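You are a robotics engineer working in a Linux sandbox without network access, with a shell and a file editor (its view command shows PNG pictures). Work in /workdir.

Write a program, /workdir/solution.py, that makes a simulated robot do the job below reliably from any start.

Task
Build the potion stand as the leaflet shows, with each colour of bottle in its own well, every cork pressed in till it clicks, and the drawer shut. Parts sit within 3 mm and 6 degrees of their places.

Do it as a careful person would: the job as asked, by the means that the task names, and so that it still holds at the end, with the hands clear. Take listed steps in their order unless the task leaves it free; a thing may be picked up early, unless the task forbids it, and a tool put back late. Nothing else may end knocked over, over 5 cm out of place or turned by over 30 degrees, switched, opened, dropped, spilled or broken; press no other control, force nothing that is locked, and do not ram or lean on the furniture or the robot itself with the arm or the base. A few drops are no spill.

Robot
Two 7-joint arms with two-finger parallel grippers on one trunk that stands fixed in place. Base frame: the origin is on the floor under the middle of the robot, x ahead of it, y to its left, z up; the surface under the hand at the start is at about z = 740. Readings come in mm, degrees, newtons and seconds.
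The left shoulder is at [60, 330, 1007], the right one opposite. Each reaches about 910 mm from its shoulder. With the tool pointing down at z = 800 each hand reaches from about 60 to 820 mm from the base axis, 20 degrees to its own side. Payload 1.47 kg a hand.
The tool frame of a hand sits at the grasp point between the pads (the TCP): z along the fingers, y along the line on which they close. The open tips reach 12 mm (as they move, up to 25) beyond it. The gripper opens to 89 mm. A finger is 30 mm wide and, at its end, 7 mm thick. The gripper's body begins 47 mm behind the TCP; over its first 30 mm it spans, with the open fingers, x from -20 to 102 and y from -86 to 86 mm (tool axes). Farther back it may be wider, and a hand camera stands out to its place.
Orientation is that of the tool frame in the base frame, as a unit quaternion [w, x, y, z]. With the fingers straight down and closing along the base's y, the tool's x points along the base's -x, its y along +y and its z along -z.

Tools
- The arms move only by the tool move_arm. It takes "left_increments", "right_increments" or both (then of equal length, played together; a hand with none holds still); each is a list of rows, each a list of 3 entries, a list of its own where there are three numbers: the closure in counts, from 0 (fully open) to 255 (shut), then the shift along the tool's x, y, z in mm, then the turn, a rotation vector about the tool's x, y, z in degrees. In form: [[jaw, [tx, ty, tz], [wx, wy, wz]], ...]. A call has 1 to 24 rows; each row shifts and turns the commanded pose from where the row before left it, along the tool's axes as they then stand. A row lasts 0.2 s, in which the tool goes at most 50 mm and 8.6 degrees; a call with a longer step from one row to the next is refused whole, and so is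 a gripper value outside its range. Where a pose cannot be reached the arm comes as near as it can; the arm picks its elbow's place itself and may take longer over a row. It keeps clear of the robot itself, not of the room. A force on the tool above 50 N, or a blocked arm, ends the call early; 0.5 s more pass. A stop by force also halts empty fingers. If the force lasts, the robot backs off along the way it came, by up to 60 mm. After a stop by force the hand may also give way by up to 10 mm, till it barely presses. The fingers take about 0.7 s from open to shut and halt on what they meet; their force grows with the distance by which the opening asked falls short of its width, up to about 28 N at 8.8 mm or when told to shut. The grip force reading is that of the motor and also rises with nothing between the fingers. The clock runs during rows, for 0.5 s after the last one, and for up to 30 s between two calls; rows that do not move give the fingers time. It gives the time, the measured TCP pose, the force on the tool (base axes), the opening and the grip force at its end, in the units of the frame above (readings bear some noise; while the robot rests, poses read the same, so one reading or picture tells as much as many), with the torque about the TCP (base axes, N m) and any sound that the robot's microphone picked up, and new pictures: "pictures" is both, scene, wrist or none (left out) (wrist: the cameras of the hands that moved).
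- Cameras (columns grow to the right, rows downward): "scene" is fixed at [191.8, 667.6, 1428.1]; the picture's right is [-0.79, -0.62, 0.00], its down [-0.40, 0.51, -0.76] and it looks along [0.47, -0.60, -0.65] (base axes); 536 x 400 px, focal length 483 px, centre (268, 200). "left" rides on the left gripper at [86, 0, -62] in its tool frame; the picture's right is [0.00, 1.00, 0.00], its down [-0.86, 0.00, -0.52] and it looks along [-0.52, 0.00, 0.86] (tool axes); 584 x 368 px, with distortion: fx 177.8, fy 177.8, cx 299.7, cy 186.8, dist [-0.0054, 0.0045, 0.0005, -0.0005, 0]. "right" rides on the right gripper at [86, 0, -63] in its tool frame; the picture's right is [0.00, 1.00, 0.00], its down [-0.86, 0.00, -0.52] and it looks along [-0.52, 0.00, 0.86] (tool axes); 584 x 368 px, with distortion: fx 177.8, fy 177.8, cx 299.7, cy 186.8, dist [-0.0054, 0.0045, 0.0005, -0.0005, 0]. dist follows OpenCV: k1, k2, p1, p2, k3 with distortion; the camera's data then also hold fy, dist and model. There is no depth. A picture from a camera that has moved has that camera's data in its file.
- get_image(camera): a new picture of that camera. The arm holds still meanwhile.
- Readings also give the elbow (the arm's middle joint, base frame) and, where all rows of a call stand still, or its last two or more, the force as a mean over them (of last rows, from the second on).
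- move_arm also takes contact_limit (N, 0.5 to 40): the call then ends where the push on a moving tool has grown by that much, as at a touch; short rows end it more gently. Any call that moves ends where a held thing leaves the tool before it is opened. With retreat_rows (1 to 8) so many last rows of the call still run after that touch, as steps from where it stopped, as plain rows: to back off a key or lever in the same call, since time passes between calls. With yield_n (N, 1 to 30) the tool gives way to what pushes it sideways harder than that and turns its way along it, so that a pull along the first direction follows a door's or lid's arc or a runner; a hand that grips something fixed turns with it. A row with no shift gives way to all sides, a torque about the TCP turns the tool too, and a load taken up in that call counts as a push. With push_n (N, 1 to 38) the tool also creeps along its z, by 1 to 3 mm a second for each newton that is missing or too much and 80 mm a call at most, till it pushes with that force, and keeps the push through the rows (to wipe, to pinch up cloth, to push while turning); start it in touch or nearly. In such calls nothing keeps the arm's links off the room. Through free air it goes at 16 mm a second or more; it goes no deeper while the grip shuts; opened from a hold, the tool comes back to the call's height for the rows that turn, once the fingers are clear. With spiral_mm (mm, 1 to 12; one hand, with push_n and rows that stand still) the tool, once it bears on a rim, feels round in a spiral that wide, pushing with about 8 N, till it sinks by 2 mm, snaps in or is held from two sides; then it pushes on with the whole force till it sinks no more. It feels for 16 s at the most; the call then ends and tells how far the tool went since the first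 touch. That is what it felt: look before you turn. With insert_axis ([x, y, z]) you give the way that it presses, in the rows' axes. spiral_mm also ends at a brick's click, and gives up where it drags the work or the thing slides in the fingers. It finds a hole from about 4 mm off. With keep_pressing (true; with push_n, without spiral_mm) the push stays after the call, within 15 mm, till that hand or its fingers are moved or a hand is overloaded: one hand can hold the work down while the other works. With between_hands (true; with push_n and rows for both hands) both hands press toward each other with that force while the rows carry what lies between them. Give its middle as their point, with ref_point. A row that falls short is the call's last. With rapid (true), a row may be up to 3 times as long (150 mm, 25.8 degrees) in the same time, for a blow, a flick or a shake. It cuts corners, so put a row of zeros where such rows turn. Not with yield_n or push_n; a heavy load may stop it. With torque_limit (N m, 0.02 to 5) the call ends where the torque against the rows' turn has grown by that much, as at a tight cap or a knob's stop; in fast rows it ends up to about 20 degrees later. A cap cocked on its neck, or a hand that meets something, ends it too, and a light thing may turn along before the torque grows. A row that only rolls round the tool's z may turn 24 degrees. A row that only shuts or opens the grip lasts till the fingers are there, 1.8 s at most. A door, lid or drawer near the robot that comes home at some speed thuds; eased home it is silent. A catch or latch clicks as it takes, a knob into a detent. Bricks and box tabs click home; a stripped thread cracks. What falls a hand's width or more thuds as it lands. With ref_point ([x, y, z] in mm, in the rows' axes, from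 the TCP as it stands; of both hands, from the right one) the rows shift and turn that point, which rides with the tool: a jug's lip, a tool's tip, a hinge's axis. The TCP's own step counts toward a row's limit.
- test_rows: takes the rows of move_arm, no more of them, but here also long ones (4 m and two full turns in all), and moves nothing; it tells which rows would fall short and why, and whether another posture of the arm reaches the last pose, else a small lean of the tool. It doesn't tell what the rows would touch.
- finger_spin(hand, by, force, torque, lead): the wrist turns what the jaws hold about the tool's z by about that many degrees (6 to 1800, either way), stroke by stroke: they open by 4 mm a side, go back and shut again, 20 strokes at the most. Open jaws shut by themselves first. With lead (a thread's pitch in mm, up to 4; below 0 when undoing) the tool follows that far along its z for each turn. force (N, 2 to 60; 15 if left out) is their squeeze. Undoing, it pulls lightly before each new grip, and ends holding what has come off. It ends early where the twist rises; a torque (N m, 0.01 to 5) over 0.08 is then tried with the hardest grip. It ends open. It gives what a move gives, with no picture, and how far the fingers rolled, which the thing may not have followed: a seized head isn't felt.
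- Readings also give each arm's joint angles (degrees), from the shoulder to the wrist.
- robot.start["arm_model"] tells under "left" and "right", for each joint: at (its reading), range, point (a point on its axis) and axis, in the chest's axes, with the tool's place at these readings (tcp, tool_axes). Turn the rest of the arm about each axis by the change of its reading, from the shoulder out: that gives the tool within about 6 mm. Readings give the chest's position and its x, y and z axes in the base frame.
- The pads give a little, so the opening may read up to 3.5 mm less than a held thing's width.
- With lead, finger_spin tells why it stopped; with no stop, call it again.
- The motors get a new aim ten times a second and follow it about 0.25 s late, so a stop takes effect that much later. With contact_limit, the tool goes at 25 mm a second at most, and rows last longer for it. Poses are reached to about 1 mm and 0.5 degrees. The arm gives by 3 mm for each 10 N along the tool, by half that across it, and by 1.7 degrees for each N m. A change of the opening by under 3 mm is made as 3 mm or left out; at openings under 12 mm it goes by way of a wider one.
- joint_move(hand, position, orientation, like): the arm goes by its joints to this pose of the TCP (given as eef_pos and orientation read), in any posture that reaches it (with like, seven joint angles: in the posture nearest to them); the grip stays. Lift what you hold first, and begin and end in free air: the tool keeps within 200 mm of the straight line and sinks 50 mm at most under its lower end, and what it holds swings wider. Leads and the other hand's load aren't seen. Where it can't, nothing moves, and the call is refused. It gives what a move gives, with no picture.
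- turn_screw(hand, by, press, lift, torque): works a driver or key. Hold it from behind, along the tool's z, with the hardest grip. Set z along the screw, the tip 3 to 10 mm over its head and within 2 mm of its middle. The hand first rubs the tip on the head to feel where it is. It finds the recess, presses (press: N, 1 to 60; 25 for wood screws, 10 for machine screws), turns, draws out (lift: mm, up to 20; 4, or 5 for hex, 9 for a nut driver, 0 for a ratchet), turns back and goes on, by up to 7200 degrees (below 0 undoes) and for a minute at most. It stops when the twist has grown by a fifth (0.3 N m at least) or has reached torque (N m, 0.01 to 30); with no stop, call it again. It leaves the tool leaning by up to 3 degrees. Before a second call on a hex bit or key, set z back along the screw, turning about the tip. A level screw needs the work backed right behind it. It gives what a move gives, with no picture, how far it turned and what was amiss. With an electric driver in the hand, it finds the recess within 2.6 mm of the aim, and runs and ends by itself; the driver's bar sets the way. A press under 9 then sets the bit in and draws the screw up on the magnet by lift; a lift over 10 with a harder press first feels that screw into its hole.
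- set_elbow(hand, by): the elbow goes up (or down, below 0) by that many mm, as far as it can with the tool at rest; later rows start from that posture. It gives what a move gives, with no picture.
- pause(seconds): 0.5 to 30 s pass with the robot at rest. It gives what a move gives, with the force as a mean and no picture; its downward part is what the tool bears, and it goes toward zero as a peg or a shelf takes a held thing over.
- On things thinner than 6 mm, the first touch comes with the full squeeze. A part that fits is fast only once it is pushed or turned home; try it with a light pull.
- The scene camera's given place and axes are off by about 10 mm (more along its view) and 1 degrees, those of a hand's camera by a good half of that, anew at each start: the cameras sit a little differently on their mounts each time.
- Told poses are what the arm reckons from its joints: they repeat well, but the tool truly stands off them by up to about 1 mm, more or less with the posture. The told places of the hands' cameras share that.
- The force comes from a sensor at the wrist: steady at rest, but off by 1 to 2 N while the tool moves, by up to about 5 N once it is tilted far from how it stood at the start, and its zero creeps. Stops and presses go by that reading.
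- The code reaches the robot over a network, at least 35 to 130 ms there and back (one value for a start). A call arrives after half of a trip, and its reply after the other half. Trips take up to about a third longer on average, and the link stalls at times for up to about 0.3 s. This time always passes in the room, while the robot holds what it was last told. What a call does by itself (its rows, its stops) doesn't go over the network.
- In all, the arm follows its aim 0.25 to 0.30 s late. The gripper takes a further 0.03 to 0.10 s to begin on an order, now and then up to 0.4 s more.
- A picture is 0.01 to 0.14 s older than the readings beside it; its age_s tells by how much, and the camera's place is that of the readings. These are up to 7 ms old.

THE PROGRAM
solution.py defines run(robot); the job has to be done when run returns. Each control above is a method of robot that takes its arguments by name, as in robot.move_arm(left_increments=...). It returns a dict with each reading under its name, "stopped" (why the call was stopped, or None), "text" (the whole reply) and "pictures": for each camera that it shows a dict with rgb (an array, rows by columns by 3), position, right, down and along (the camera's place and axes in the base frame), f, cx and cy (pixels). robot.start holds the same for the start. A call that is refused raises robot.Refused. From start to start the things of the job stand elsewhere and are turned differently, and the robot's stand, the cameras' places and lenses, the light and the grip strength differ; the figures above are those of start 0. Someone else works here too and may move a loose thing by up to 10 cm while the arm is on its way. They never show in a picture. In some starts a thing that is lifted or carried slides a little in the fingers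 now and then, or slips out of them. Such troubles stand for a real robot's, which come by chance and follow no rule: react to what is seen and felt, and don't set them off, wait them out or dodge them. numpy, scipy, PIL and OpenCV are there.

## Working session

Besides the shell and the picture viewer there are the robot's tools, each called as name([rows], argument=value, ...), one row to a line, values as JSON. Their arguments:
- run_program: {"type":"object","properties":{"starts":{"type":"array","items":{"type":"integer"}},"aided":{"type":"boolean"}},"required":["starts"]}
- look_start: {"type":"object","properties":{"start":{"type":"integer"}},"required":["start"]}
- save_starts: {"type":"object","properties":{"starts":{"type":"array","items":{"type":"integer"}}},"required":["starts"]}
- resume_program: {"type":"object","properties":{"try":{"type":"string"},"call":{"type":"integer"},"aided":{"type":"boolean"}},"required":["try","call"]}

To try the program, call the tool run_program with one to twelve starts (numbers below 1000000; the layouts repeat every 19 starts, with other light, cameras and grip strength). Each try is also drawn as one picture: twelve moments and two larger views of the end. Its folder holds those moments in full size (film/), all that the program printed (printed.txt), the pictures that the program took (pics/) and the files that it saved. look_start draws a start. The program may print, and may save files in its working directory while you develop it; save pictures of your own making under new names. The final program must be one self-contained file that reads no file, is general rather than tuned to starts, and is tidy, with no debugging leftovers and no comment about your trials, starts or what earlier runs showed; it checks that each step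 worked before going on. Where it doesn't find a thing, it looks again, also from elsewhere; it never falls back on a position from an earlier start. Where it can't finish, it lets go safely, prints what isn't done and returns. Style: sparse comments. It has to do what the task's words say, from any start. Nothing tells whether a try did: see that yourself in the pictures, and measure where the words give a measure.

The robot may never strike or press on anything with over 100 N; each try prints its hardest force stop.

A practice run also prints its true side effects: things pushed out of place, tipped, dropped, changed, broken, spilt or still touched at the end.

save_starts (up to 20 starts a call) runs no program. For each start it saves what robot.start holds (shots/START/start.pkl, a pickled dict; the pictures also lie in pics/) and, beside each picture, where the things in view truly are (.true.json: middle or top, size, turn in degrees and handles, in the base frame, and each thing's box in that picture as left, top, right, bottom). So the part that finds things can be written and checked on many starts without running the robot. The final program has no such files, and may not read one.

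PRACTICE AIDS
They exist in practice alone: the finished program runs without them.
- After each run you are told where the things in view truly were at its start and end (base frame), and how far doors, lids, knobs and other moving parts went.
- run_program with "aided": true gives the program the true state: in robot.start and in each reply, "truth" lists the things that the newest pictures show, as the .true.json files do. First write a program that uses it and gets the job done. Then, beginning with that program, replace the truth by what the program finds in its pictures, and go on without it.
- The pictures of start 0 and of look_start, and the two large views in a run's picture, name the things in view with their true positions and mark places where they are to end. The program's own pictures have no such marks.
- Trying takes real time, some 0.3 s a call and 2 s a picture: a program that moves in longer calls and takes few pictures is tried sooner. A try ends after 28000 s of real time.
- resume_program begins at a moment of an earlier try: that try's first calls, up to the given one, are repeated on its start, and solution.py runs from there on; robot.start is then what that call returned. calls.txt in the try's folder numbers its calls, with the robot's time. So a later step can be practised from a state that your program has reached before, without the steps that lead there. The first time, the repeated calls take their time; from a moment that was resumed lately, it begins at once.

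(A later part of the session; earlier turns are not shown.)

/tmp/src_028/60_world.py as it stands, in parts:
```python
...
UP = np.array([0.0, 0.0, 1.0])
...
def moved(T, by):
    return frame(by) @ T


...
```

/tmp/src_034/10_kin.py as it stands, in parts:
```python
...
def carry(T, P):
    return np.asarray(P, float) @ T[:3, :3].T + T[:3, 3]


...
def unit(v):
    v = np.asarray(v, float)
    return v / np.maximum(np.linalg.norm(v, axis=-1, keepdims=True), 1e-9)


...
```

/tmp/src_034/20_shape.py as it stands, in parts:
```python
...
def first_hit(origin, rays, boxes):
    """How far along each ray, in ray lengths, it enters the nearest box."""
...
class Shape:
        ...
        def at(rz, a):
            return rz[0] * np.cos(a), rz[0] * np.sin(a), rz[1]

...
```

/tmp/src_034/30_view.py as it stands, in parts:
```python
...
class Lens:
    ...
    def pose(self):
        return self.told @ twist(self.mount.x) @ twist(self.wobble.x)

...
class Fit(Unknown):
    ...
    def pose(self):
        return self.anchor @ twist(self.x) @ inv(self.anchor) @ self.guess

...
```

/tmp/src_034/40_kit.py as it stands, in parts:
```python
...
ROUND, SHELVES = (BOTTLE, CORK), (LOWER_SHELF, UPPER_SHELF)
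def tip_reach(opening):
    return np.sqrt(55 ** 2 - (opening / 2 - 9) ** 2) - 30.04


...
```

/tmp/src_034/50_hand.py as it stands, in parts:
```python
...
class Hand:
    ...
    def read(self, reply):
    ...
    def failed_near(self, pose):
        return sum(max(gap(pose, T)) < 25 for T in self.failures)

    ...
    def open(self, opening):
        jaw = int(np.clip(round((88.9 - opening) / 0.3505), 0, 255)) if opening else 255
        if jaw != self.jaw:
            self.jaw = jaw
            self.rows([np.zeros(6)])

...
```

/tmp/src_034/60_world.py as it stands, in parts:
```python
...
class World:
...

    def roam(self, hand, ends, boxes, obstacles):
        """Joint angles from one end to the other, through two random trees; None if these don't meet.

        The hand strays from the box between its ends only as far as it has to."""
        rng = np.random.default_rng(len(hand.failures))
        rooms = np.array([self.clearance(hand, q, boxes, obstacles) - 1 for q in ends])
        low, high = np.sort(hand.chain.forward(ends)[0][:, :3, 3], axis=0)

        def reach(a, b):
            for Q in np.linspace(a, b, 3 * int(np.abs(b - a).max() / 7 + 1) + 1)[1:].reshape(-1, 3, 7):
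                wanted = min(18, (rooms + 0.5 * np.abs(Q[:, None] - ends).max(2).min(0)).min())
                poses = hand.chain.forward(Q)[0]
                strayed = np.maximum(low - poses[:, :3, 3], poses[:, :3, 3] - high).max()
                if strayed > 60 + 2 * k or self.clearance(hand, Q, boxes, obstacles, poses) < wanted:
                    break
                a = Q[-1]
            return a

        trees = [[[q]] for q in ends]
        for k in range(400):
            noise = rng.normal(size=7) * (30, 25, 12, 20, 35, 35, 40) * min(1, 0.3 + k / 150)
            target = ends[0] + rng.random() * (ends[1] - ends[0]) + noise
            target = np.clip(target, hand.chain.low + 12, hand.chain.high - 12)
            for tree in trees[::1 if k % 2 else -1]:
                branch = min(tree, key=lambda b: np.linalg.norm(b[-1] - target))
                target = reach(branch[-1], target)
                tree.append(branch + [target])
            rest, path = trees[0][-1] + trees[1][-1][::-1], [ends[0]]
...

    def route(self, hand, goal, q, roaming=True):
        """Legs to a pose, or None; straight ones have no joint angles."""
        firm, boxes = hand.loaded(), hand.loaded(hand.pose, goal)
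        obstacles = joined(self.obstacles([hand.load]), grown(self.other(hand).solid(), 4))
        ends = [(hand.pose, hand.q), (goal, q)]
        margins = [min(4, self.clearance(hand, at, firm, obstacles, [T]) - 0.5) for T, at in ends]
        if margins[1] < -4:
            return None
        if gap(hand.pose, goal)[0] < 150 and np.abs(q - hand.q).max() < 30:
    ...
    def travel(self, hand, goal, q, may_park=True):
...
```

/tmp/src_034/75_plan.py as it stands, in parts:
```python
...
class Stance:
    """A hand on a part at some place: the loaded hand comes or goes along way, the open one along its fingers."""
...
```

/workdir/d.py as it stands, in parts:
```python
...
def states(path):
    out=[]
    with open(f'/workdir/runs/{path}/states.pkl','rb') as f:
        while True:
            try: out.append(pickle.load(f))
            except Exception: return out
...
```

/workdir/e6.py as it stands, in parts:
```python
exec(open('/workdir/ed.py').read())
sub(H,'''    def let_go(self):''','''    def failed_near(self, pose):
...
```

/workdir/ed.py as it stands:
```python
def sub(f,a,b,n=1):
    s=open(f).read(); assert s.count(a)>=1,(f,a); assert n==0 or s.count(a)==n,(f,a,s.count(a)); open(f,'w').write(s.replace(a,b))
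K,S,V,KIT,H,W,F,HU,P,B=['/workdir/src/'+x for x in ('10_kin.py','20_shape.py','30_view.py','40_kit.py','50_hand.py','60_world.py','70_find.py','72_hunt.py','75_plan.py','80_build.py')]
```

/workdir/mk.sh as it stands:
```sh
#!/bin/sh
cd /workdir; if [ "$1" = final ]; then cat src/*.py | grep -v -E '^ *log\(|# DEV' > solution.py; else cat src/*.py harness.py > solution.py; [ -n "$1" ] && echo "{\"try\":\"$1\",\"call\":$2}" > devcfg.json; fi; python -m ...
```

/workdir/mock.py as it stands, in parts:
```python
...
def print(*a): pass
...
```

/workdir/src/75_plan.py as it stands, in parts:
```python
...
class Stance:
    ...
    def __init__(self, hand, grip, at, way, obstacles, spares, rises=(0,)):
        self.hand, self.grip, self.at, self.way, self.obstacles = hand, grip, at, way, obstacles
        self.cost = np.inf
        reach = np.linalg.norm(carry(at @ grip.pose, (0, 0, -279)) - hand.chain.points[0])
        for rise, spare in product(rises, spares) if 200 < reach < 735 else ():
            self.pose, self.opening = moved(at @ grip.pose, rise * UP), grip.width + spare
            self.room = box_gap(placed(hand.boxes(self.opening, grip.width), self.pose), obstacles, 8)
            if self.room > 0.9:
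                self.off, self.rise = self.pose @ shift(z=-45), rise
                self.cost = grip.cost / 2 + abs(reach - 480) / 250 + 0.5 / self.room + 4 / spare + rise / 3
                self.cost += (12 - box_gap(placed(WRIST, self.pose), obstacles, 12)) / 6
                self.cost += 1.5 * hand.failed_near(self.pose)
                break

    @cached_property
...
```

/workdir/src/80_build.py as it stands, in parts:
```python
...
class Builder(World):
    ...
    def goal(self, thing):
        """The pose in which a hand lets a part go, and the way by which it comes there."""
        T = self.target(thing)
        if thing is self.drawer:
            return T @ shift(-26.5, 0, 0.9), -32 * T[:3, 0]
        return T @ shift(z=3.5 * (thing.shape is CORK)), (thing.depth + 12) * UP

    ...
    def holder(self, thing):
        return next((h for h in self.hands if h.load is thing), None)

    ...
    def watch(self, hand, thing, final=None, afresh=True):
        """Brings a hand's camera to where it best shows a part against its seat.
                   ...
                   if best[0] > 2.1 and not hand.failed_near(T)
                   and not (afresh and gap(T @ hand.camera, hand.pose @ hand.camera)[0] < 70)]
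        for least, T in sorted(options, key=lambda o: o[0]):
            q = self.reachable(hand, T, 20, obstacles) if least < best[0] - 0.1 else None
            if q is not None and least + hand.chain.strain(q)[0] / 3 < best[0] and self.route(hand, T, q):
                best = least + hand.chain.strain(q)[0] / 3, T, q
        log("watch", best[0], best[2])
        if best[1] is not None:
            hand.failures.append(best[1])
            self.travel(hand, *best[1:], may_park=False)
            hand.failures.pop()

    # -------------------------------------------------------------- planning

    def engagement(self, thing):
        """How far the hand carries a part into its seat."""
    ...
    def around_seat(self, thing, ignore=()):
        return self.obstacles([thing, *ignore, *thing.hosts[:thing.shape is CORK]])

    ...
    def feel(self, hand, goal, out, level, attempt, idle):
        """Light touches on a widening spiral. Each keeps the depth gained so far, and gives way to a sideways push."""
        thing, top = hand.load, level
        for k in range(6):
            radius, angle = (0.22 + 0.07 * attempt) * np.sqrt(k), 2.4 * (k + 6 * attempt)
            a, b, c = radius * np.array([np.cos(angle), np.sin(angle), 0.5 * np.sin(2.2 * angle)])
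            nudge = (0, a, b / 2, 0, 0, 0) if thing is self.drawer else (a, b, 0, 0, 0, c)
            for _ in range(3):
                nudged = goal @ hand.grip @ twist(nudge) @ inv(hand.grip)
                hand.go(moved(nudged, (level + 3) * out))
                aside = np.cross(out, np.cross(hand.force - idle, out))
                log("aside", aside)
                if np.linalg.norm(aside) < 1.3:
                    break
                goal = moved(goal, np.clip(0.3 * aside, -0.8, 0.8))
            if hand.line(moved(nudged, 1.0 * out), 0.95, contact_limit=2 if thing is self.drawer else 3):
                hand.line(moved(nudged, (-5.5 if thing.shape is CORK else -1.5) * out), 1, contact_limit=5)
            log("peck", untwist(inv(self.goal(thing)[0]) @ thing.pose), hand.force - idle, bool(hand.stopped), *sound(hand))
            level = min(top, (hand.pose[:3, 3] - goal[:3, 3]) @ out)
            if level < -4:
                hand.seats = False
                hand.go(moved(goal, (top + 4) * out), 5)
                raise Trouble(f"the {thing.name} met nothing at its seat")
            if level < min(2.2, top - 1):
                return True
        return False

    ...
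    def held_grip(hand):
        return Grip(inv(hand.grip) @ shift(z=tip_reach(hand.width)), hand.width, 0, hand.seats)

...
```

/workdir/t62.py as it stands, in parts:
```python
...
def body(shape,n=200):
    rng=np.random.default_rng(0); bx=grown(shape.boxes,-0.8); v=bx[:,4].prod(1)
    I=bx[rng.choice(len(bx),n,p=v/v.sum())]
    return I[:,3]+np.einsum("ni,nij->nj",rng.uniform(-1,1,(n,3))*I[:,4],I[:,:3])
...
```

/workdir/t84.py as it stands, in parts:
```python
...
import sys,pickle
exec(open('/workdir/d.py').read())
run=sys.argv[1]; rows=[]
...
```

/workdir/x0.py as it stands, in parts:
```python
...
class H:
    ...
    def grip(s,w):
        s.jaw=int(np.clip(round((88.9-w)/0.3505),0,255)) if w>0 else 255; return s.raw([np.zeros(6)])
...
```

```bash
cd /workdir; grep -n -A12 "^def first_hit" src/20_shape.py; python - <<'E'
exec(open('/workdir/ed.py').read())
sub(B,'''            hand.failures.append(best[1])
            self.travel(hand, *best[1:], may_park=False)
            hand.failures.pop()
''','''            try:
                self.travel(hand, *best[1:], may_park=False)
            except Trouble:
                hand.failures.append(best[1])
                raise
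''')
sub(B,'''        thing, top = hand.load, level
        for k in range(6):
            radius, angle = (0.22 + 0.07 * attempt) * np.sqrt(k), 2.4 * (k + 6 * attempt)
''','''        thing, top = hand.load, level
        step = 0.22 + attempt * (0.14 if thing.shape in ROUND else 0.07)
        for k in range(6):
            radius, angle = step * np.sqrt(k), 2.4 * (k + 6 * attempt)
''')
sub(P,'''                self.cost += 1.5 * hand.failed_near(self.pose)
                break
''','''                self.cost += 1.5 * hand.failed_near(self.pose) + self.blind()
                break

    def blind(self):
        """Whether something stands between the hand's camera and its fingertips."""
        eye = carry(self.pose, self.hand.camera[:3, 3])
        sight = self.pose[:3, 3] - eye
        return bool(first_hit(eye, unit(sight)[None], self.obstacles)[0] < np.linalg.norm(sight))
''')
E
./mk.sh; cat > t86.py <<'E'
exec(open('/workdir/d.py').read())
import time,inspect
src=open('src/60_world.py').read(); i=src.index('    def roam'); body=src[i:src.index('    def route')]
def variant(a,b):
    ns=dict(globals()); exec('class X:\n'+body.replace(a,b).replace('len(hand.failures)','SEED[0]'),ns); return ns['X'].roam
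SEED=[0]; log=lambda *a:None
V={'now':variant('60 + 2 * k','60 + 2 * k'),'free':variant('60 + 2 * k','9999'),'long':variant('range(400)','range(800)')}
calls=[]; o=World.roam
def rec(s,*a): calls.append((s,a)); return o(s,*a)
World.roam=rec
for n in 459,517,595:
    b,th,_=at('039_start98',n,kind='measure'); print(n,'blind',Stance(b.left,b.held_grip(b.left),th.pose,18*UP,b.around_seat(th),(9,4)).blind())
    final=moved(b.left.pose,b.goal(th)[0][:3,3]-th.pose[:3,3]); b.right.open=lambda o:None; b.travel=lambda *a,**k:None
    b.watch(b.right,th,final)
print(len(calls))
for k,f in V.items():
    t=time.time(); ok=[]
    for s,a in calls[:8]:
        r=0
        for SEED[0] in range(3): r+=f(s,*a) is not None
        ok.append(r)
    print(k,ok,round(time.time()-t))
E
OMP_NUM_THREADS=1 timeout 560 python t86.py
```

```text
37:def first_hit(origin, rays, boxes):
38-    """How far along each ray, in ray lengths, it enters the nearest box."""
39-    if not len(boxes):
40-        return np.full(len(rays), np.inf)
41-    if len(rays) > 2000:
42-        return np.concatenate([first_hit(origin, rays[i:i + 2000], boxes) for i in range(0, len(rays), 2000)])
43-    o = np.einsum("mij,mj->im", boxes[:, :3], origin - boxes[:, 3])
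44-    near, far = 0.0, np.inf
45-    for k in range(3):
46-        d = 1 / (rays @ boxes[:, k].T + 1e-12)
47-        middle, half = -o[k] * d, boxes[:, 4, k] * np.abs(d)
48-        near, far = np.maximum(near, middle - half), np.minimum(far, middle + half)
49-    return np.where(near < far, near, np.inf).min(1)
 459 blind False
 517 blind False
 595 blind False
 5
 now [3, 3, 0, 0, 2] 19
 free [3, 2, 0, 1, 1] 18
 long [3, 3, 0, 1, 3] 39
```

```bash
cd /workdir; python - <<'E'
exec(open('/workdir/ed.py').read())
sub(P,'''        sight = self.pose[:3, 3] - eye
''','''        sight = carry(self.pose, (0, 0, tip_reach(self.grip.width))) - eye
''')
E
./mk.sh; cat > t87.py <<'E'
exec(open('/workdir/d.py').read())
import glob,collections
log=lambda *a:None
C=collections.Counter(); D=collections.Counter()
for d in sorted(glob.glob('runs/039_*')):
    run=d[5:]; done=set()
    for S in states(run):
        if S['kind']!='measure' or S['thing'] in done or not any(h[4] for h in S['hands']): continue
        done.add(S['thing']); b,th,_=at(run,S['n'],kind='measure'); h=b.holder(th)
        if not h: continue
        T=moved(th.pose,b.goal(th)[0][:3,3]-th.pose[:3,3])
        s=Stance(h,b.held_grip(h),T,18*UP,b.around_seat(th),(9,4))
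        D[th.name]+=1; C[th.name]+=s.blind()
print({k:(C[k],D[k]) for k in D})
E
OMP_NUM_THREADS=1 timeout 560 python t87.py
```

```text
 {'left side': (0, 8), 'right side': (0, 8), 'three-well shelf': (0, 8), 'two-well shelf': (0, 8), 'sign': (0, 8), 'drawer': (0, 8), 'yellow bottle': (2, 8), 'pink bottle': (1, 8), 'green bottle': (0, 8), 'red bottle': (0, 8), 'blue bottle': (0, 8), 'cork of the yellow bottle': (0, 8), 'cork of the pink bottle': (0, 8), 'cork of the green bottle': (0, 8), 'cork of the red bottle': (0, 8), 'cork of the blue bottle': (0, 8)}
```

```bash
cd /workdir; (OMP_NUM_THREADS=1 timeout 560 python mock.py 120 125 0.1 w > /tmp/m1.txt 2>&1 &) ; OMP_NUM_THREADS=1 timeout 560 python mock.py 125 130 0.1 w > /tmp/m2.txt 2>&1; sleep 10; cat /tmp/m1.txt /tmp/m2.txt | cut -c1-200; ./mk.sh final; awk 'length>120' solution.py; python unused.py; diff /tmp/final_034.py solution.py
```

```text
120 L6 68s calls 530 short 0 ev 2 {'set down': 1, 'hand over': 1} ok  
121 L7 73s calls 566 short 0 ev 3 {'set down': 3} ok  
122 L8 79s calls 560 short 0 ev 3 {'set down': 1} ok  
123 L9 93s calls 603 short 0 ev 3 {'set down': 3} ok  
125 L11 62s calls 533 short 0 ev 2 {'set down': 2} ok  
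126 L12 56s calls 473 short 0 ev 1 {} ok  
127 L13 61s calls 499 short 0 ev 1 {'set down': 1} NOT DONE ['sign'] ['sign@[ 85. -36.] z[-1.  0.  0.]'] ['no grip for the sign'] 
128 L14 71s calls 567 short 0 ev 2 {'set down': 2, 'hand over': 1} ok ['the cork of the red bottle has shifted too far in the fingers'] 
129 L15 69s calls 557 short 0 ev 6 {'set down': 1} ok  
undefined set()
1502c1502
<                 self.cost += 1.5 * hand.failed_near(self.pose)
---
>                 self.cost += 1.5 * hand.failed_near(self.pose) + self.blind()
1504a1505,1510
>     def blind(self):
>         """Whether something stands between the hand's camera and its fingertips."""
>         eye = carry(self.pose, self.hand.camera[:3, 3])
>         sight = carry(self.pose, (0, 0, tip_reach(self.grip.width))) - eye
>         return bool(first_hit(eye, unit(sight)[None], self.obstacles)[0] < np.linalg.norm(sight))
> 
1850,1852c1856,1860
<             hand.failures.append(best[1])
<             self.travel(hand, *best[1:], may_park=False)
<             hand.failures.pop()
---
>             try:
>                 self.travel(hand, *best[1:], may_park=False)
>             except Trouble:
>                 hand.failures.append(best[1])
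>                 raise
2078a2087
>         step = 0.22 + attempt * (0.14 if thing.shape in ROUND else 0.07)
2080c2089
<             radius, angle = (0.22 + 0.07 * attempt) * np.sqrt(k), 2.4 * (k + 6 * attempt)
---
>             radius, angle = step * np.sqrt(k), 2.4 * (k + 6 * attempt)
```

```bash
cd /workdir; cat /tmp/m1.txt | tail -1 | cut -c1-200; cp solution.py /tmp/final_040.py; rm -rf /tmp/src_040; cp -r src /tmp/src_040; (OMP_NUM_THREADS=1 nohup python mock.py 124 125 0.1 w > /tmp/m1.txt 2>&1 &); sleep 5; cmp solution.py /tmp/final_040.py && echo same
```

```text
124 L10 64s calls 521 short 0 ev 4 {'set down': 2} ok ['the cork of the blue bottle has shifted too far in the fingers'] 
same
```

run_program(starts=[102,103,104,105,106,107,108,109])

```text
start 102: the program ran to its end; ended at 1293 s after 914 calls; force stops 0; side effects: none; picture: runs/040_start102/film.png
truly, at the start (base frame, mm): potion stand base middle [664.0, -57.0, 757.0], turned -91.0 degrees; stepped side middle [697.0, 77.0, 830.0], turned -1.0 degrees; stepped side middle [690.0, -193.0, 830.0], turned -1.0 degrees; three-well shelf middle [512.0, -313.0, 760.0], turned -91.0 degrees; two-well shelf middle [587.0, -315.0, 760.0], turned -91.0 degrees; potions sign middle [737.0, -314.0, 766.0], turned -91.0 degrees; herb drawer middle [662.0, -312.0, 762.0], turned -91.0 degrees; potion bottle middle [622.0, 156.0, 769.0], turned 142.0 degrees; potion bottle middle [793.0, 270.0, 769.0], turned -11.0 degrees; potion bottle middle [526.0, 128.0, 769.0], turned -114.0 degrees; potion bottle middle [519.0, 332.0, 751.0], turned -4.0 degrees; potion bottle middle [734.0, 278.0, 769.0], turned -57.0 degrees; cork middle [433.0, 231.0, 747.0], turned 154.0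 degrees; cork middle [753.0, 43.0, 753.0], turned -28.0 degrees; cork middle [606.0, 79.0, 753.0], turned -146.0 degrees; cork middle [742.0, 141.0, 753.0], turned -2.0 degrees
truly, at the end (base frame, mm): potion stand base middle [667.0, -56.0, 757.0], turned -91.0 degrees; stepped side middle [669.0, 6.0, 836.0], turned -1.0 degrees; stepped side middle [666.0, -118.0, 836.0], turned -1.0 degrees; three-well shelf middle [640.0, -55.0, 799.0], turned -91.0 degrees; two-well shelf middle [681.0, -56.0, 839.0], turned -92.0 degrees; potions sign middle [710.0, -57.0, 917.0], turned -91.0 degrees; herb drawer middle [633.0, -56.0, 776.0], turned -91.0 degrees; potion bottle middle [641.0, -19.0, 821.0], turned 64.0 degrees; potion bottle middle [640.0, -55.0, 821.0], turned -17.0 degrees; potion bottle middle [639.0, -91.0, 821.0], turned -153.0 degrees; potion bottle middle [682.0, -36.0, 861.0], turned -90.0 degrees; potion bottle middle [681.0, -76.0, 861.0], turned -29.0 degrees; cork middle [682.0, -36.0, 887.0], turned 156.0 degrees; cork middle [639.0, -91.0, 847.0], turned -107.0 degrees; cork middle [641.0, -19.0, 847.0], turned 101.0 degrees; cork middle [681.0, -76.0, 887.0], turned 146.0 degrees
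The potion stand is built.

start 103: the program ran to its end; ended at 1216 s after 897 calls; force stops 0; side effects: none; picture: runs/040_start103/film.png
truly, at the start (base frame, mm): potion stand base middle [440.0, -63.0, 757.0], turned -89.0 degrees; stepped side middle [468.0, 72.0, 830.0], turned 1.0 degrees; stepped side middle [472.0, -198.0, 830.0], turned 1.0 degrees; three-well shelf middle [299.0, -325.0, 760.0], turned -89.0 degrees; two-well shelf middle [374.0, -324.0, 760.0], turned -89.0 degrees; potions sign middle [524.0, -317.0, 766.0], turned -89.0 degrees; herb drawer middle [308.0, -152.0, 762.0], turned 84.0 degrees; potion bottle middle [291.0, 129.0, 769.0], turned 177.0 degrees; potion bottle middle [477.0, 198.0, 769.0], turned 114.0 degrees; potion bottle middle [254.0, 324.0, 751.0], turned -180.0 degrees; potion bottle middle [242.0, 137.0, 769.0], turned 68.0 degrees; potion bottle middle [354.0, 312.0, 763.0], turned 180.0 degrees; cork middle [372.0, 48.0, 753.0], turned -95.0 degrees; cork middle [406.0, 226.0, 753.0], turned 163.0 degrees; cork middle [528.0, 260.0, 753.0], turned -41.0 degrees; cork middle [485.0, 275.0, 753.0], turned -89.0 degrees
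truly, at the end (base frame, mm): potion stand base middle [443.0, -62.0, 757.0], turned -89.0 degrees; stepped side middle [442.0, 0.0, 836.0], turned 1.0 degrees; stepped side middle [444.0, -124.0, 836.0], turned 1.0 degrees; three-well shelf middle [415.0, -62.0, 799.0], turned -89.0 degrees; two-well shelf middle [457.0, -62.0, 839.0], turned -89.0 degrees; potions sign middle [485.0, -61.0, 917.0], turned -89.0 degrees; herb drawer middle [409.0, -62.0, 776.0], turned -89.0 degrees; potion bottle middle [415.0, -26.0, 821.0], turned 17.0 degrees; potion bottle middle [416.0, -62.0, 821.0], turned -127.0 degrees; potion bottle middle [416.0, -98.0, 821.0], turned 69.0 degrees; potion bottle middle [458.0, -41.0, 861.0], turned -78.0 degrees; potion bottle middle [458.0, -81.0, 861.0], turned -2.0 degrees; cork middle [416.0, -62.0, 847.0], turned -144.0 degrees; cork middle [458.0, -81.0, 887.0], turned 166.0 degrees; cork middle [415.0, -26.0, 847.0], turned -146.0 degrees; cork middle [458.0, -41.0, 887.0], turned -149.0 degrees
The potion stand is built.

start 104: the program ran to its end; ended at 1301 s after 911 calls; force stops 0; side effects: none; picture: runs/040_start104/film.png
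truly, at the start (base frame, mm): potion stand base middle [495.0, -17.0, 757.0], turned -90.0 degrees; stepped side middle [524.0, 118.0, 830.0], turned 0.0 degrees; stepped side middle [525.0, -152.0, 830.0], turned 0.0 degrees; three-well shelf middle [351.0, -278.0, 760.0], turned -90.0 degrees; two-well shelf middle [426.0, -278.0, 760.0], turned -90.0 degrees; potions sign middle [576.0, -272.0, 766.0], turned -90.0 degrees; herb drawer middle [501.0, -272.0, 762.0], turned -90.0 degrees; potion bottle middle [648.0, 222.0, 769.0], turned 20.0 degrees; potion bottle middle [472.0, 308.0, 769.0], turned 60.0 degrees; potion bottle middle [568.0, 294.0, 769.0], turned -143.0 degrees; potion bottle middle [486.0, 224.0, 769.0], turned 166.0 degrees; potion bottle middle [306.0, 315.0, 769.0], turned -166.0 degrees; cork middle [540.0, 364.0, 747.0], turned 60.0 degrees; cork middle [448.0, 130.0, 753.0], turned 14.0 degrees; cork middle [563.0, 147.0, 753.0], turned -158.0 degrees; cork middle [337.0, 186.0, 753.0], turned 159.0 degrees
truly, at the end (base frame, mm): potion stand base middle [496.0, -17.0, 757.0], turned -90.0 degrees; stepped side middle [497.0, 45.0, 836.0], turned 0.0 degrees; stepped side middle [497.0, -79.0, 836.0], turned 0.0 degrees; three-well shelf middle [469.0, -17.0, 799.0], turned -90.0 degrees; two-well shelf middle [511.0, -17.0, 839.0], turned -90.0 degrees; potions sign middle [539.0, -17.0, 917.0], turned -90.0 degrees; herb drawer middle [462.0, -17.0, 776.0], turned -90.0 degrees; potion bottle middle [469.0, 19.0, 821.0], turned 42.0 degrees; potion bottle middle [469.0, -16.0, 821.0], turned -57.0 degrees; potion bottle middle [470.0, -53.0, 821.0], turned -24.0 degrees; potion bottle middle [511.0, 4.0, 861.0], turned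 70.0 degrees; potion bottle middle [511.0, -37.0, 861.0], turned 106.0 degrees; cork middle [469.0, 19.0, 847.0], turned 96.0 degrees; cork middle [469.0, -16.0, 847.0], turned 171.0 degrees; cork middle [470.0, -53.0, 847.0], turned -174.0 degrees; cork middle [511.0, -37.0, 887.0], turned -170.0 degrees
The potion stand is built.

start 105: the program ran to its end; ended at 1177 s after 849 calls; force stops 0; side effects: none; picture: runs/040_start105/film.png
truly, at the start (base frame, mm): potion stand base middle [556.0, 30.0, 757.0], turned -89.0 degrees; stepped side middle [583.0, 165.0, 830.0], turned 1.0 degrees; stepped side middle [588.0, -105.0, 830.0], turned 1.0 degrees; three-well shelf middle [416.0, -233.0, 760.0], turned -89.0 degrees; two-well shelf middle [491.0, -232.0, 760.0], turned -89.0 degrees; potions sign middle [641.0, -224.0, 766.0], turned -89.0 degrees; herb drawer middle [566.0, -225.0, 762.0], turned -89.0 degrees; potion bottle middle [587.0, 372.0, 769.0], turned -11.0 degrees; potion bottle middle [645.0, 271.0, 769.0], turned 101.0 degrees; potion bottle middle [317.0, 255.0, 751.0], turned 92.0 degrees; potion bottle middle [573.0, 206.0, 769.0], turned -154.0 degrees; potion bottle middle [677.0, 312.0, 769.0], turned 167.0 degrees; cork middle [351.0, 295.0, 753.0], turned -83.0 degrees; cork middle [444.0, 176.0, 753.0], turned 26.0 degrees; cork middle [539.0, 373.0, 753.0], turned -73.0 degrees; cork middle [608.0, 314.0, 753.0], turned -48.0 degrees
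truly, at the end (base frame, mm): potion stand base middle [557.0, 29.0, 757.0], turned -89.0 degrees; stepped side middle [556.0, 91.0, 836.0], turned 1.0 degrees; stepped side middle [559.0, -33.0, 836.0], turned 1.0 degrees; three-well shelf middle [530.0, 29.0, 799.0], turned -89.0 degrees; two-well shelf middle [572.0, 30.0, 839.0], turned -89.0 degrees; potions sign middle [600.0, 30.0, 917.0], turned -89.0 degrees; herb drawer middle [523.0, 28.0, 776.0], turned -89.0 degrees; potion bottle middle [530.0, 65.0, 821.0], turned -92.0 degrees; potion bottle middle [530.0, 28.0, 821.0], turned 118.0 degrees; potion bottle middle [531.0, -7.0, 821.0], turned -26.0 degrees; potion bottle middle [572.0, 50.0, 861.0], turned -86.0 degrees; potion bottle middle [573.0, 9.0, 861.0], turned 150.0 degrees; cork middle [572.0, 50.0, 887.0], turned -145.0 degrees; cork middle [573.0, 9.0, 887.0], turned -179.0 degrees; cork middle [530.0, 65.0, 847.0], turned -144.0 degrees; cork middle [530.0, 28.0, 847.0], turned -147.0 degrees
The potion stand is built.

start 106: the program ran to its end; ended at 1164 s after 857 calls; force stops 0; side effects: none; picture: runs/040_start106/film.png
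truly, at the start (base frame, mm): potion stand base middle [490.0, -7.0, 757.0], turned -90.0 degrees; stepped side middle [520.0, 128.0, 830.0], turned 0.0 degrees; stepped side middle [520.0, -142.0, 830.0], turned 0.0 degrees; three-well shelf middle [345.0, -267.0, 760.0], turned -90.0 degrees; two-well shelf middle [420.0, -267.0, 760.0], turned -90.0 degrees; potions sign middle [570.0, -262.0, 766.0], turned -90.0 degrees; herb drawer middle [658.0, -295.0, 762.0], turned 163.0 degrees; potion bottle middle [298.0, 392.0, 751.0], turned -180.0 degrees; potion bottle middle [522.0, 262.0, 769.0], turned -119.0 degrees; potion bottle middle [504.0, 324.0, 769.0], turned 167.0 degrees; potion bottle middle [434.0, 380.0, 751.0], turned 5.0 degrees; potion bottle middle [401.0, 207.0, 769.0], turned -144.0 degrees; cork middle [363.0, 344.0, 753.0], turned 158.0 degrees; cork middle [431.0, 295.0, 753.0], turned 36.0 degrees; cork middle [451.0, 192.0, 753.0], turned -151.0 degrees; cork middle [554.0, 303.0, 753.0], turned 27.0 degrees
truly, at the end (base frame, mm): potion stand base middle [492.0, -7.0, 757.0], turned -90.0 degrees; stepped side middle [493.0, 55.0, 836.0], turned 0.0 degrees; stepped side middle [492.0, -69.0, 836.0], turned 0.0 degrees; three-well shelf middle [465.0, -7.0, 799.0], turned -90.0 degrees; two-well shelf middle [507.0, -8.0, 839.0], turned -90.0 degrees; potions sign middle [535.0, -8.0, 917.0], turned -90.0 degrees; herb drawer middle [458.0, -7.0, 776.0], turned -90.0 degrees; potion bottle middle [465.0, 28.0, 821.0], turned 93.0 degrees; potion bottle middle [465.0, -7.0, 821.0], turned 3.0 degrees; potion bottle middle [465.0, -43.0, 821.0], turned 126.0 degrees; potion bottle middle [508.0, 12.0, 861.0], turned -137.0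 degrees; potion bottle middle [507.0, -28.0, 861.0], turned 130.0 degrees; cork middle [508.0, 12.0, 887.0], turned -168.0 degrees; cork middle [465.0, 28.0, 847.0], turned 142.0 degrees; cork middle [507.0, -28.0, 887.0], turned -171.0 degrees; cork middle [465.0, -43.0, 847.0], turned -172.0 degrees
the fingers missed the pink bottle
The potion stand is built.

start 107: the program ran to its end; ended at 1344 s after 913 calls; force stops 0; side effects: none; picture: runs/040_start107/film.png
truly, at the start (base frame, mm): potion stand base middle [625.0, -13.0, 757.0], turned -88.0 degrees; stepped side middle [651.0, 123.0, 830.0], turned 2.0 degrees; stepped side middle [660.0, -147.0, 830.0], turned 2.0 degrees; three-well shelf middle [489.0, -278.0, 760.0], turned -88.0 degrees; two-well shelf middle [564.0, -275.0, 760.0], turned -88.0 degrees; potions sign middle [714.0, -265.0, 766.0], turned -88.0 degrees; herb drawer middle [639.0, -268.0, 762.0], turned -88.0 degrees; potion bottle middle [545.0, 151.0, 769.0], turned 117.0 degrees; potion bottle middle [767.0, 254.0, 769.0], turned 0.0 degrees; potion bottle middle [485.0, 184.0, 769.0], turned -69.0 degrees; potion bottle middle [380.0, 316.0, 752.0], turned 87.0 degrees; potion bottle middle [495.0, 329.0, 769.0], turned -176.0 degrees; cork middle [428.0, 133.0, 753.0], turned -74.0 degrees; cork middle [503.0, 264.0, 753.0], turned -11.0 degrees; cork middle [545.0, 312.0, 754.0], turned -83.0 degrees; cork middle [464.0, 258.0, 753.0], turned -35.0 degrees
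truly, at the end (base frame, mm): potion stand base middle [628.0, -13.0, 757.0], turned -88.0 degrees; stepped side middle [626.0, 49.0, 836.0], turned 2.0 degrees; stepped side middle [631.0, -75.0, 836.0], turned 2.0 degrees; three-well shelf middle [601.0, -14.0, 799.0], turned -88.0 degrees; two-well shelf middle [643.0, -13.0, 839.0], turned -88.0 degrees; potions sign middle [671.0, -12.0, 917.0], turned -88.0 degrees; herb drawer middle [594.0, -15.0, 776.0], turned -88.0 degrees; potion bottle middle [600.0, 21.0, 821.0], turned 178.0 degrees; potion bottle middle [601.0, -14.0, 821.0], turned 13.0 degrees; potion bottle middle [603.0, -50.0, 821.0], turned -90.0 degrees; potion bottle middle [643.0, 7.0, 861.0], turned -9.0 degrees; potion bottle middle [644.0, -33.0, 861.0], turned 107.0 degrees; cork middle [643.0, 7.0, 887.0], turned -162.0 degrees; cork middle [601.0, -14.0, 847.0], turned 162.0 degrees; cork middle [600.0, 21.0, 847.0], turned -164.0 degrees; cork middle [644.0, -33.0, 887.0], turned 137.0 degrees
the cork of the yellow bottle isn't where it was
the cork of the blue bottle has shifted too far in the fingers
The potion stand is built.

start 108: the program ran to its end; ended at 1328 s after 926 calls; force stops 0; side effects: none; picture: runs/040_start108/film.png
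truly, at the start (base frame, mm): potion stand base middle [490.0, -7.0, 757.0], turned -90.0 degrees; stepped side middle [520.0, 128.0, 830.0], turned 0.0 degrees; stepped side middle [520.0, -142.0, 830.0], turned 0.0 degrees; three-well shelf middle [345.0, -267.0, 760.0], turned -90.0 degrees; two-well shelf middle [420.0, -267.0, 760.0], turned -90.0 degrees; potions sign middle [570.0, -262.0, 766.0], turned -90.0 degrees; herb drawer middle [495.0, -262.0, 762.0], turned -90.0 degrees; potion bottle middle [466.0, 213.0, 769.0], turned -132.0 degrees; potion bottle middle [265.0, 113.0, 752.0], turned 91.0 degrees; potion bottle middle [491.0, 337.0, 769.0], turned -17.0 degrees; potion bottle middle [627.0, 258.0, 769.0], turned -75.0 degrees; potion bottle middle [410.0, 205.0, 769.0], turned 45.0 degrees; cork middle [580.0, 212.0, 753.0], turned 14.0 degrees; cork middle [628.0, 370.0, 748.0], turned 151.0 degrees; cork middle [260.0, 149.0, 747.0], turned -18.0 degrees; cork middle [366.0, 339.0, 753.0], turned 19.0 degrees
truly, at the end (base frame, mm): potion stand base middle [492.0, -7.0, 757.0], turned -90.0 degrees; stepped side middle [492.0, 55.0, 836.0], turned 0.0 degrees; stepped side middle [492.0, -69.0, 836.0], turned 0.0 degrees; three-well shelf middle [464.0, -7.0, 799.0], turned -90.0 degrees; two-well shelf middle [506.0, -7.0, 839.0], turned -90.0 degrees; potions sign middle [534.0, -7.0, 917.0], turned -90.0 degrees; herb drawer middle [458.0, -7.0, 776.0], turned -90.0 degrees; potion bottle middle [465.0, 29.0, 821.0], turned 169.0 degrees; potion bottle middle [465.0, -6.0, 821.0], turned -73.0 degrees; potion bottle middle [465.0, -43.0, 821.0], turned -75.0 degrees; potion bottle middle [507.0, 13.0, 861.0], turned -94.0 degrees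; potion bottle middle [507.0, -27.0, 861.0], turned -116.0 degrees; cork middle [507.0, 13.0, 887.0], turned 144.0 degrees; cork middle [507.0, -27.0, 887.0], turned -138.0 degrees; cork middle [465.0, -6.0, 847.0], turned 6.0 degrees; cork middle [465.0, -43.0, 847.0], turned 168.0 degrees
the red bottle isn't where it was
The potion stand is built.

start 109: the program ran to its end; ended at 1401 s after 958 calls; force stops 0; side effects: none; picture: runs/040_start109/film.png
truly, at the start (base frame, mm): potion stand base middle [601.0, 87.0, 757.0], turned -88.0 degrees; stepped side middle [627.0, 223.0, 830.0], turned 2.0 degrees; stepped side middle [635.0, -47.0, 830.0], turned 2.0 degrees; three-well shelf middle [464.0, -177.0, 760.0], turned -88.0 degrees; two-well shelf middle [539.0, -175.0, 760.0], turned -88.0 degrees; potions sign middle [689.0, -165.0, 766.0], turned -88.0 degrees; herb drawer middle [774.0, -177.0, 762.0], turned -14.0 degrees; potion bottle middle [527.0, 211.0, 769.0], turned -136.0 degrees; potion bottle middle [366.0, 356.0, 751.0], turned -85.0 degrees; potion bottle middle [665.0, 389.0, 769.0], turned -106.0 degrees; potion bottle middle [604.0, 341.0, 769.0], turned 59.0 degrees; potion bottle middle [691.0, 283.0, 769.0], turned 78.0 degrees; cork middle [464.0, 414.0, 753.0], turned -12.0 degrees; cork middle [672.0, 346.0, 753.0], turned -151.0 degrees; cork middle [555.0, 421.0, 753.0], turned 10.0 degrees; cork middle [640.0, 247.0, 753.0], turned 8.0 degrees
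truly, at the end (base frame, mm): potion stand base middle [603.0, 87.0, 757.0], turned -88.0 degrees; stepped side middle [601.0, 149.0, 836.0], turned 2.0 degrees; stepped side middle [605.0, 25.0, 836.0], turned 2.0 degrees; three-well shelf middle [576.0, 86.0, 799.0], turned -88.0 degrees; two-well shelf middle [617.0, 87.0, 839.0], turned -88.0 degrees; potions sign middle [646.0, 88.0, 917.0], turned -88.0 degrees; herb drawer middle [569.0, 86.0, 776.0], turned -88.0 degrees; potion bottle middle [575.0, 122.0, 821.0], turned -75.0 degrees; potion bottle middle [576.0, 86.0, 821.0], turned 64.0 degrees; potion bottle middle [577.0, 49.0, 821.0], turned -24.0 degrees; potion bottle middle [617.0, 106.0, 861.0], turned 20.0 degrees; potion bottle middle [618.0, 66.0, 861.0], turned 149.0 degrees; cork middle [617.0, 106.0, 887.0], turned -144.0 degrees; cork middle [575.0, 122.0, 847.0], turned -144.0 degrees; cork middle [576.0, 86.0, 847.0], turned -147.0 degrees; cork middle [577.0, 49.0, 847.0], turned -145.0 degrees
the green bottle has shifted too far in the fingers
the cork of the red bottle has shifted too far in the fingers
The potion stand is built.
```

```bash
cd /workdir; cmp solution.py /tmp/final_040.py && echo "solution.py is the final build"; cmp solution.py runs/040_start102/solution.py && echo "same as run 040"; cut -c1-200 /tmp/m1.txt; ls runs | tail -10
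```

```text
solution.py is the final build
same as run 040
124 L10 95s calls 521 short 0 ev 4 {'set down': 2} ok ['the cork of the blue bottle has shifted too far in the fingers'] 
039_start99
040_start102
040_start103
040_start104
040_start105
040_start106
040_start107
040_start108
040_start109
x88
```

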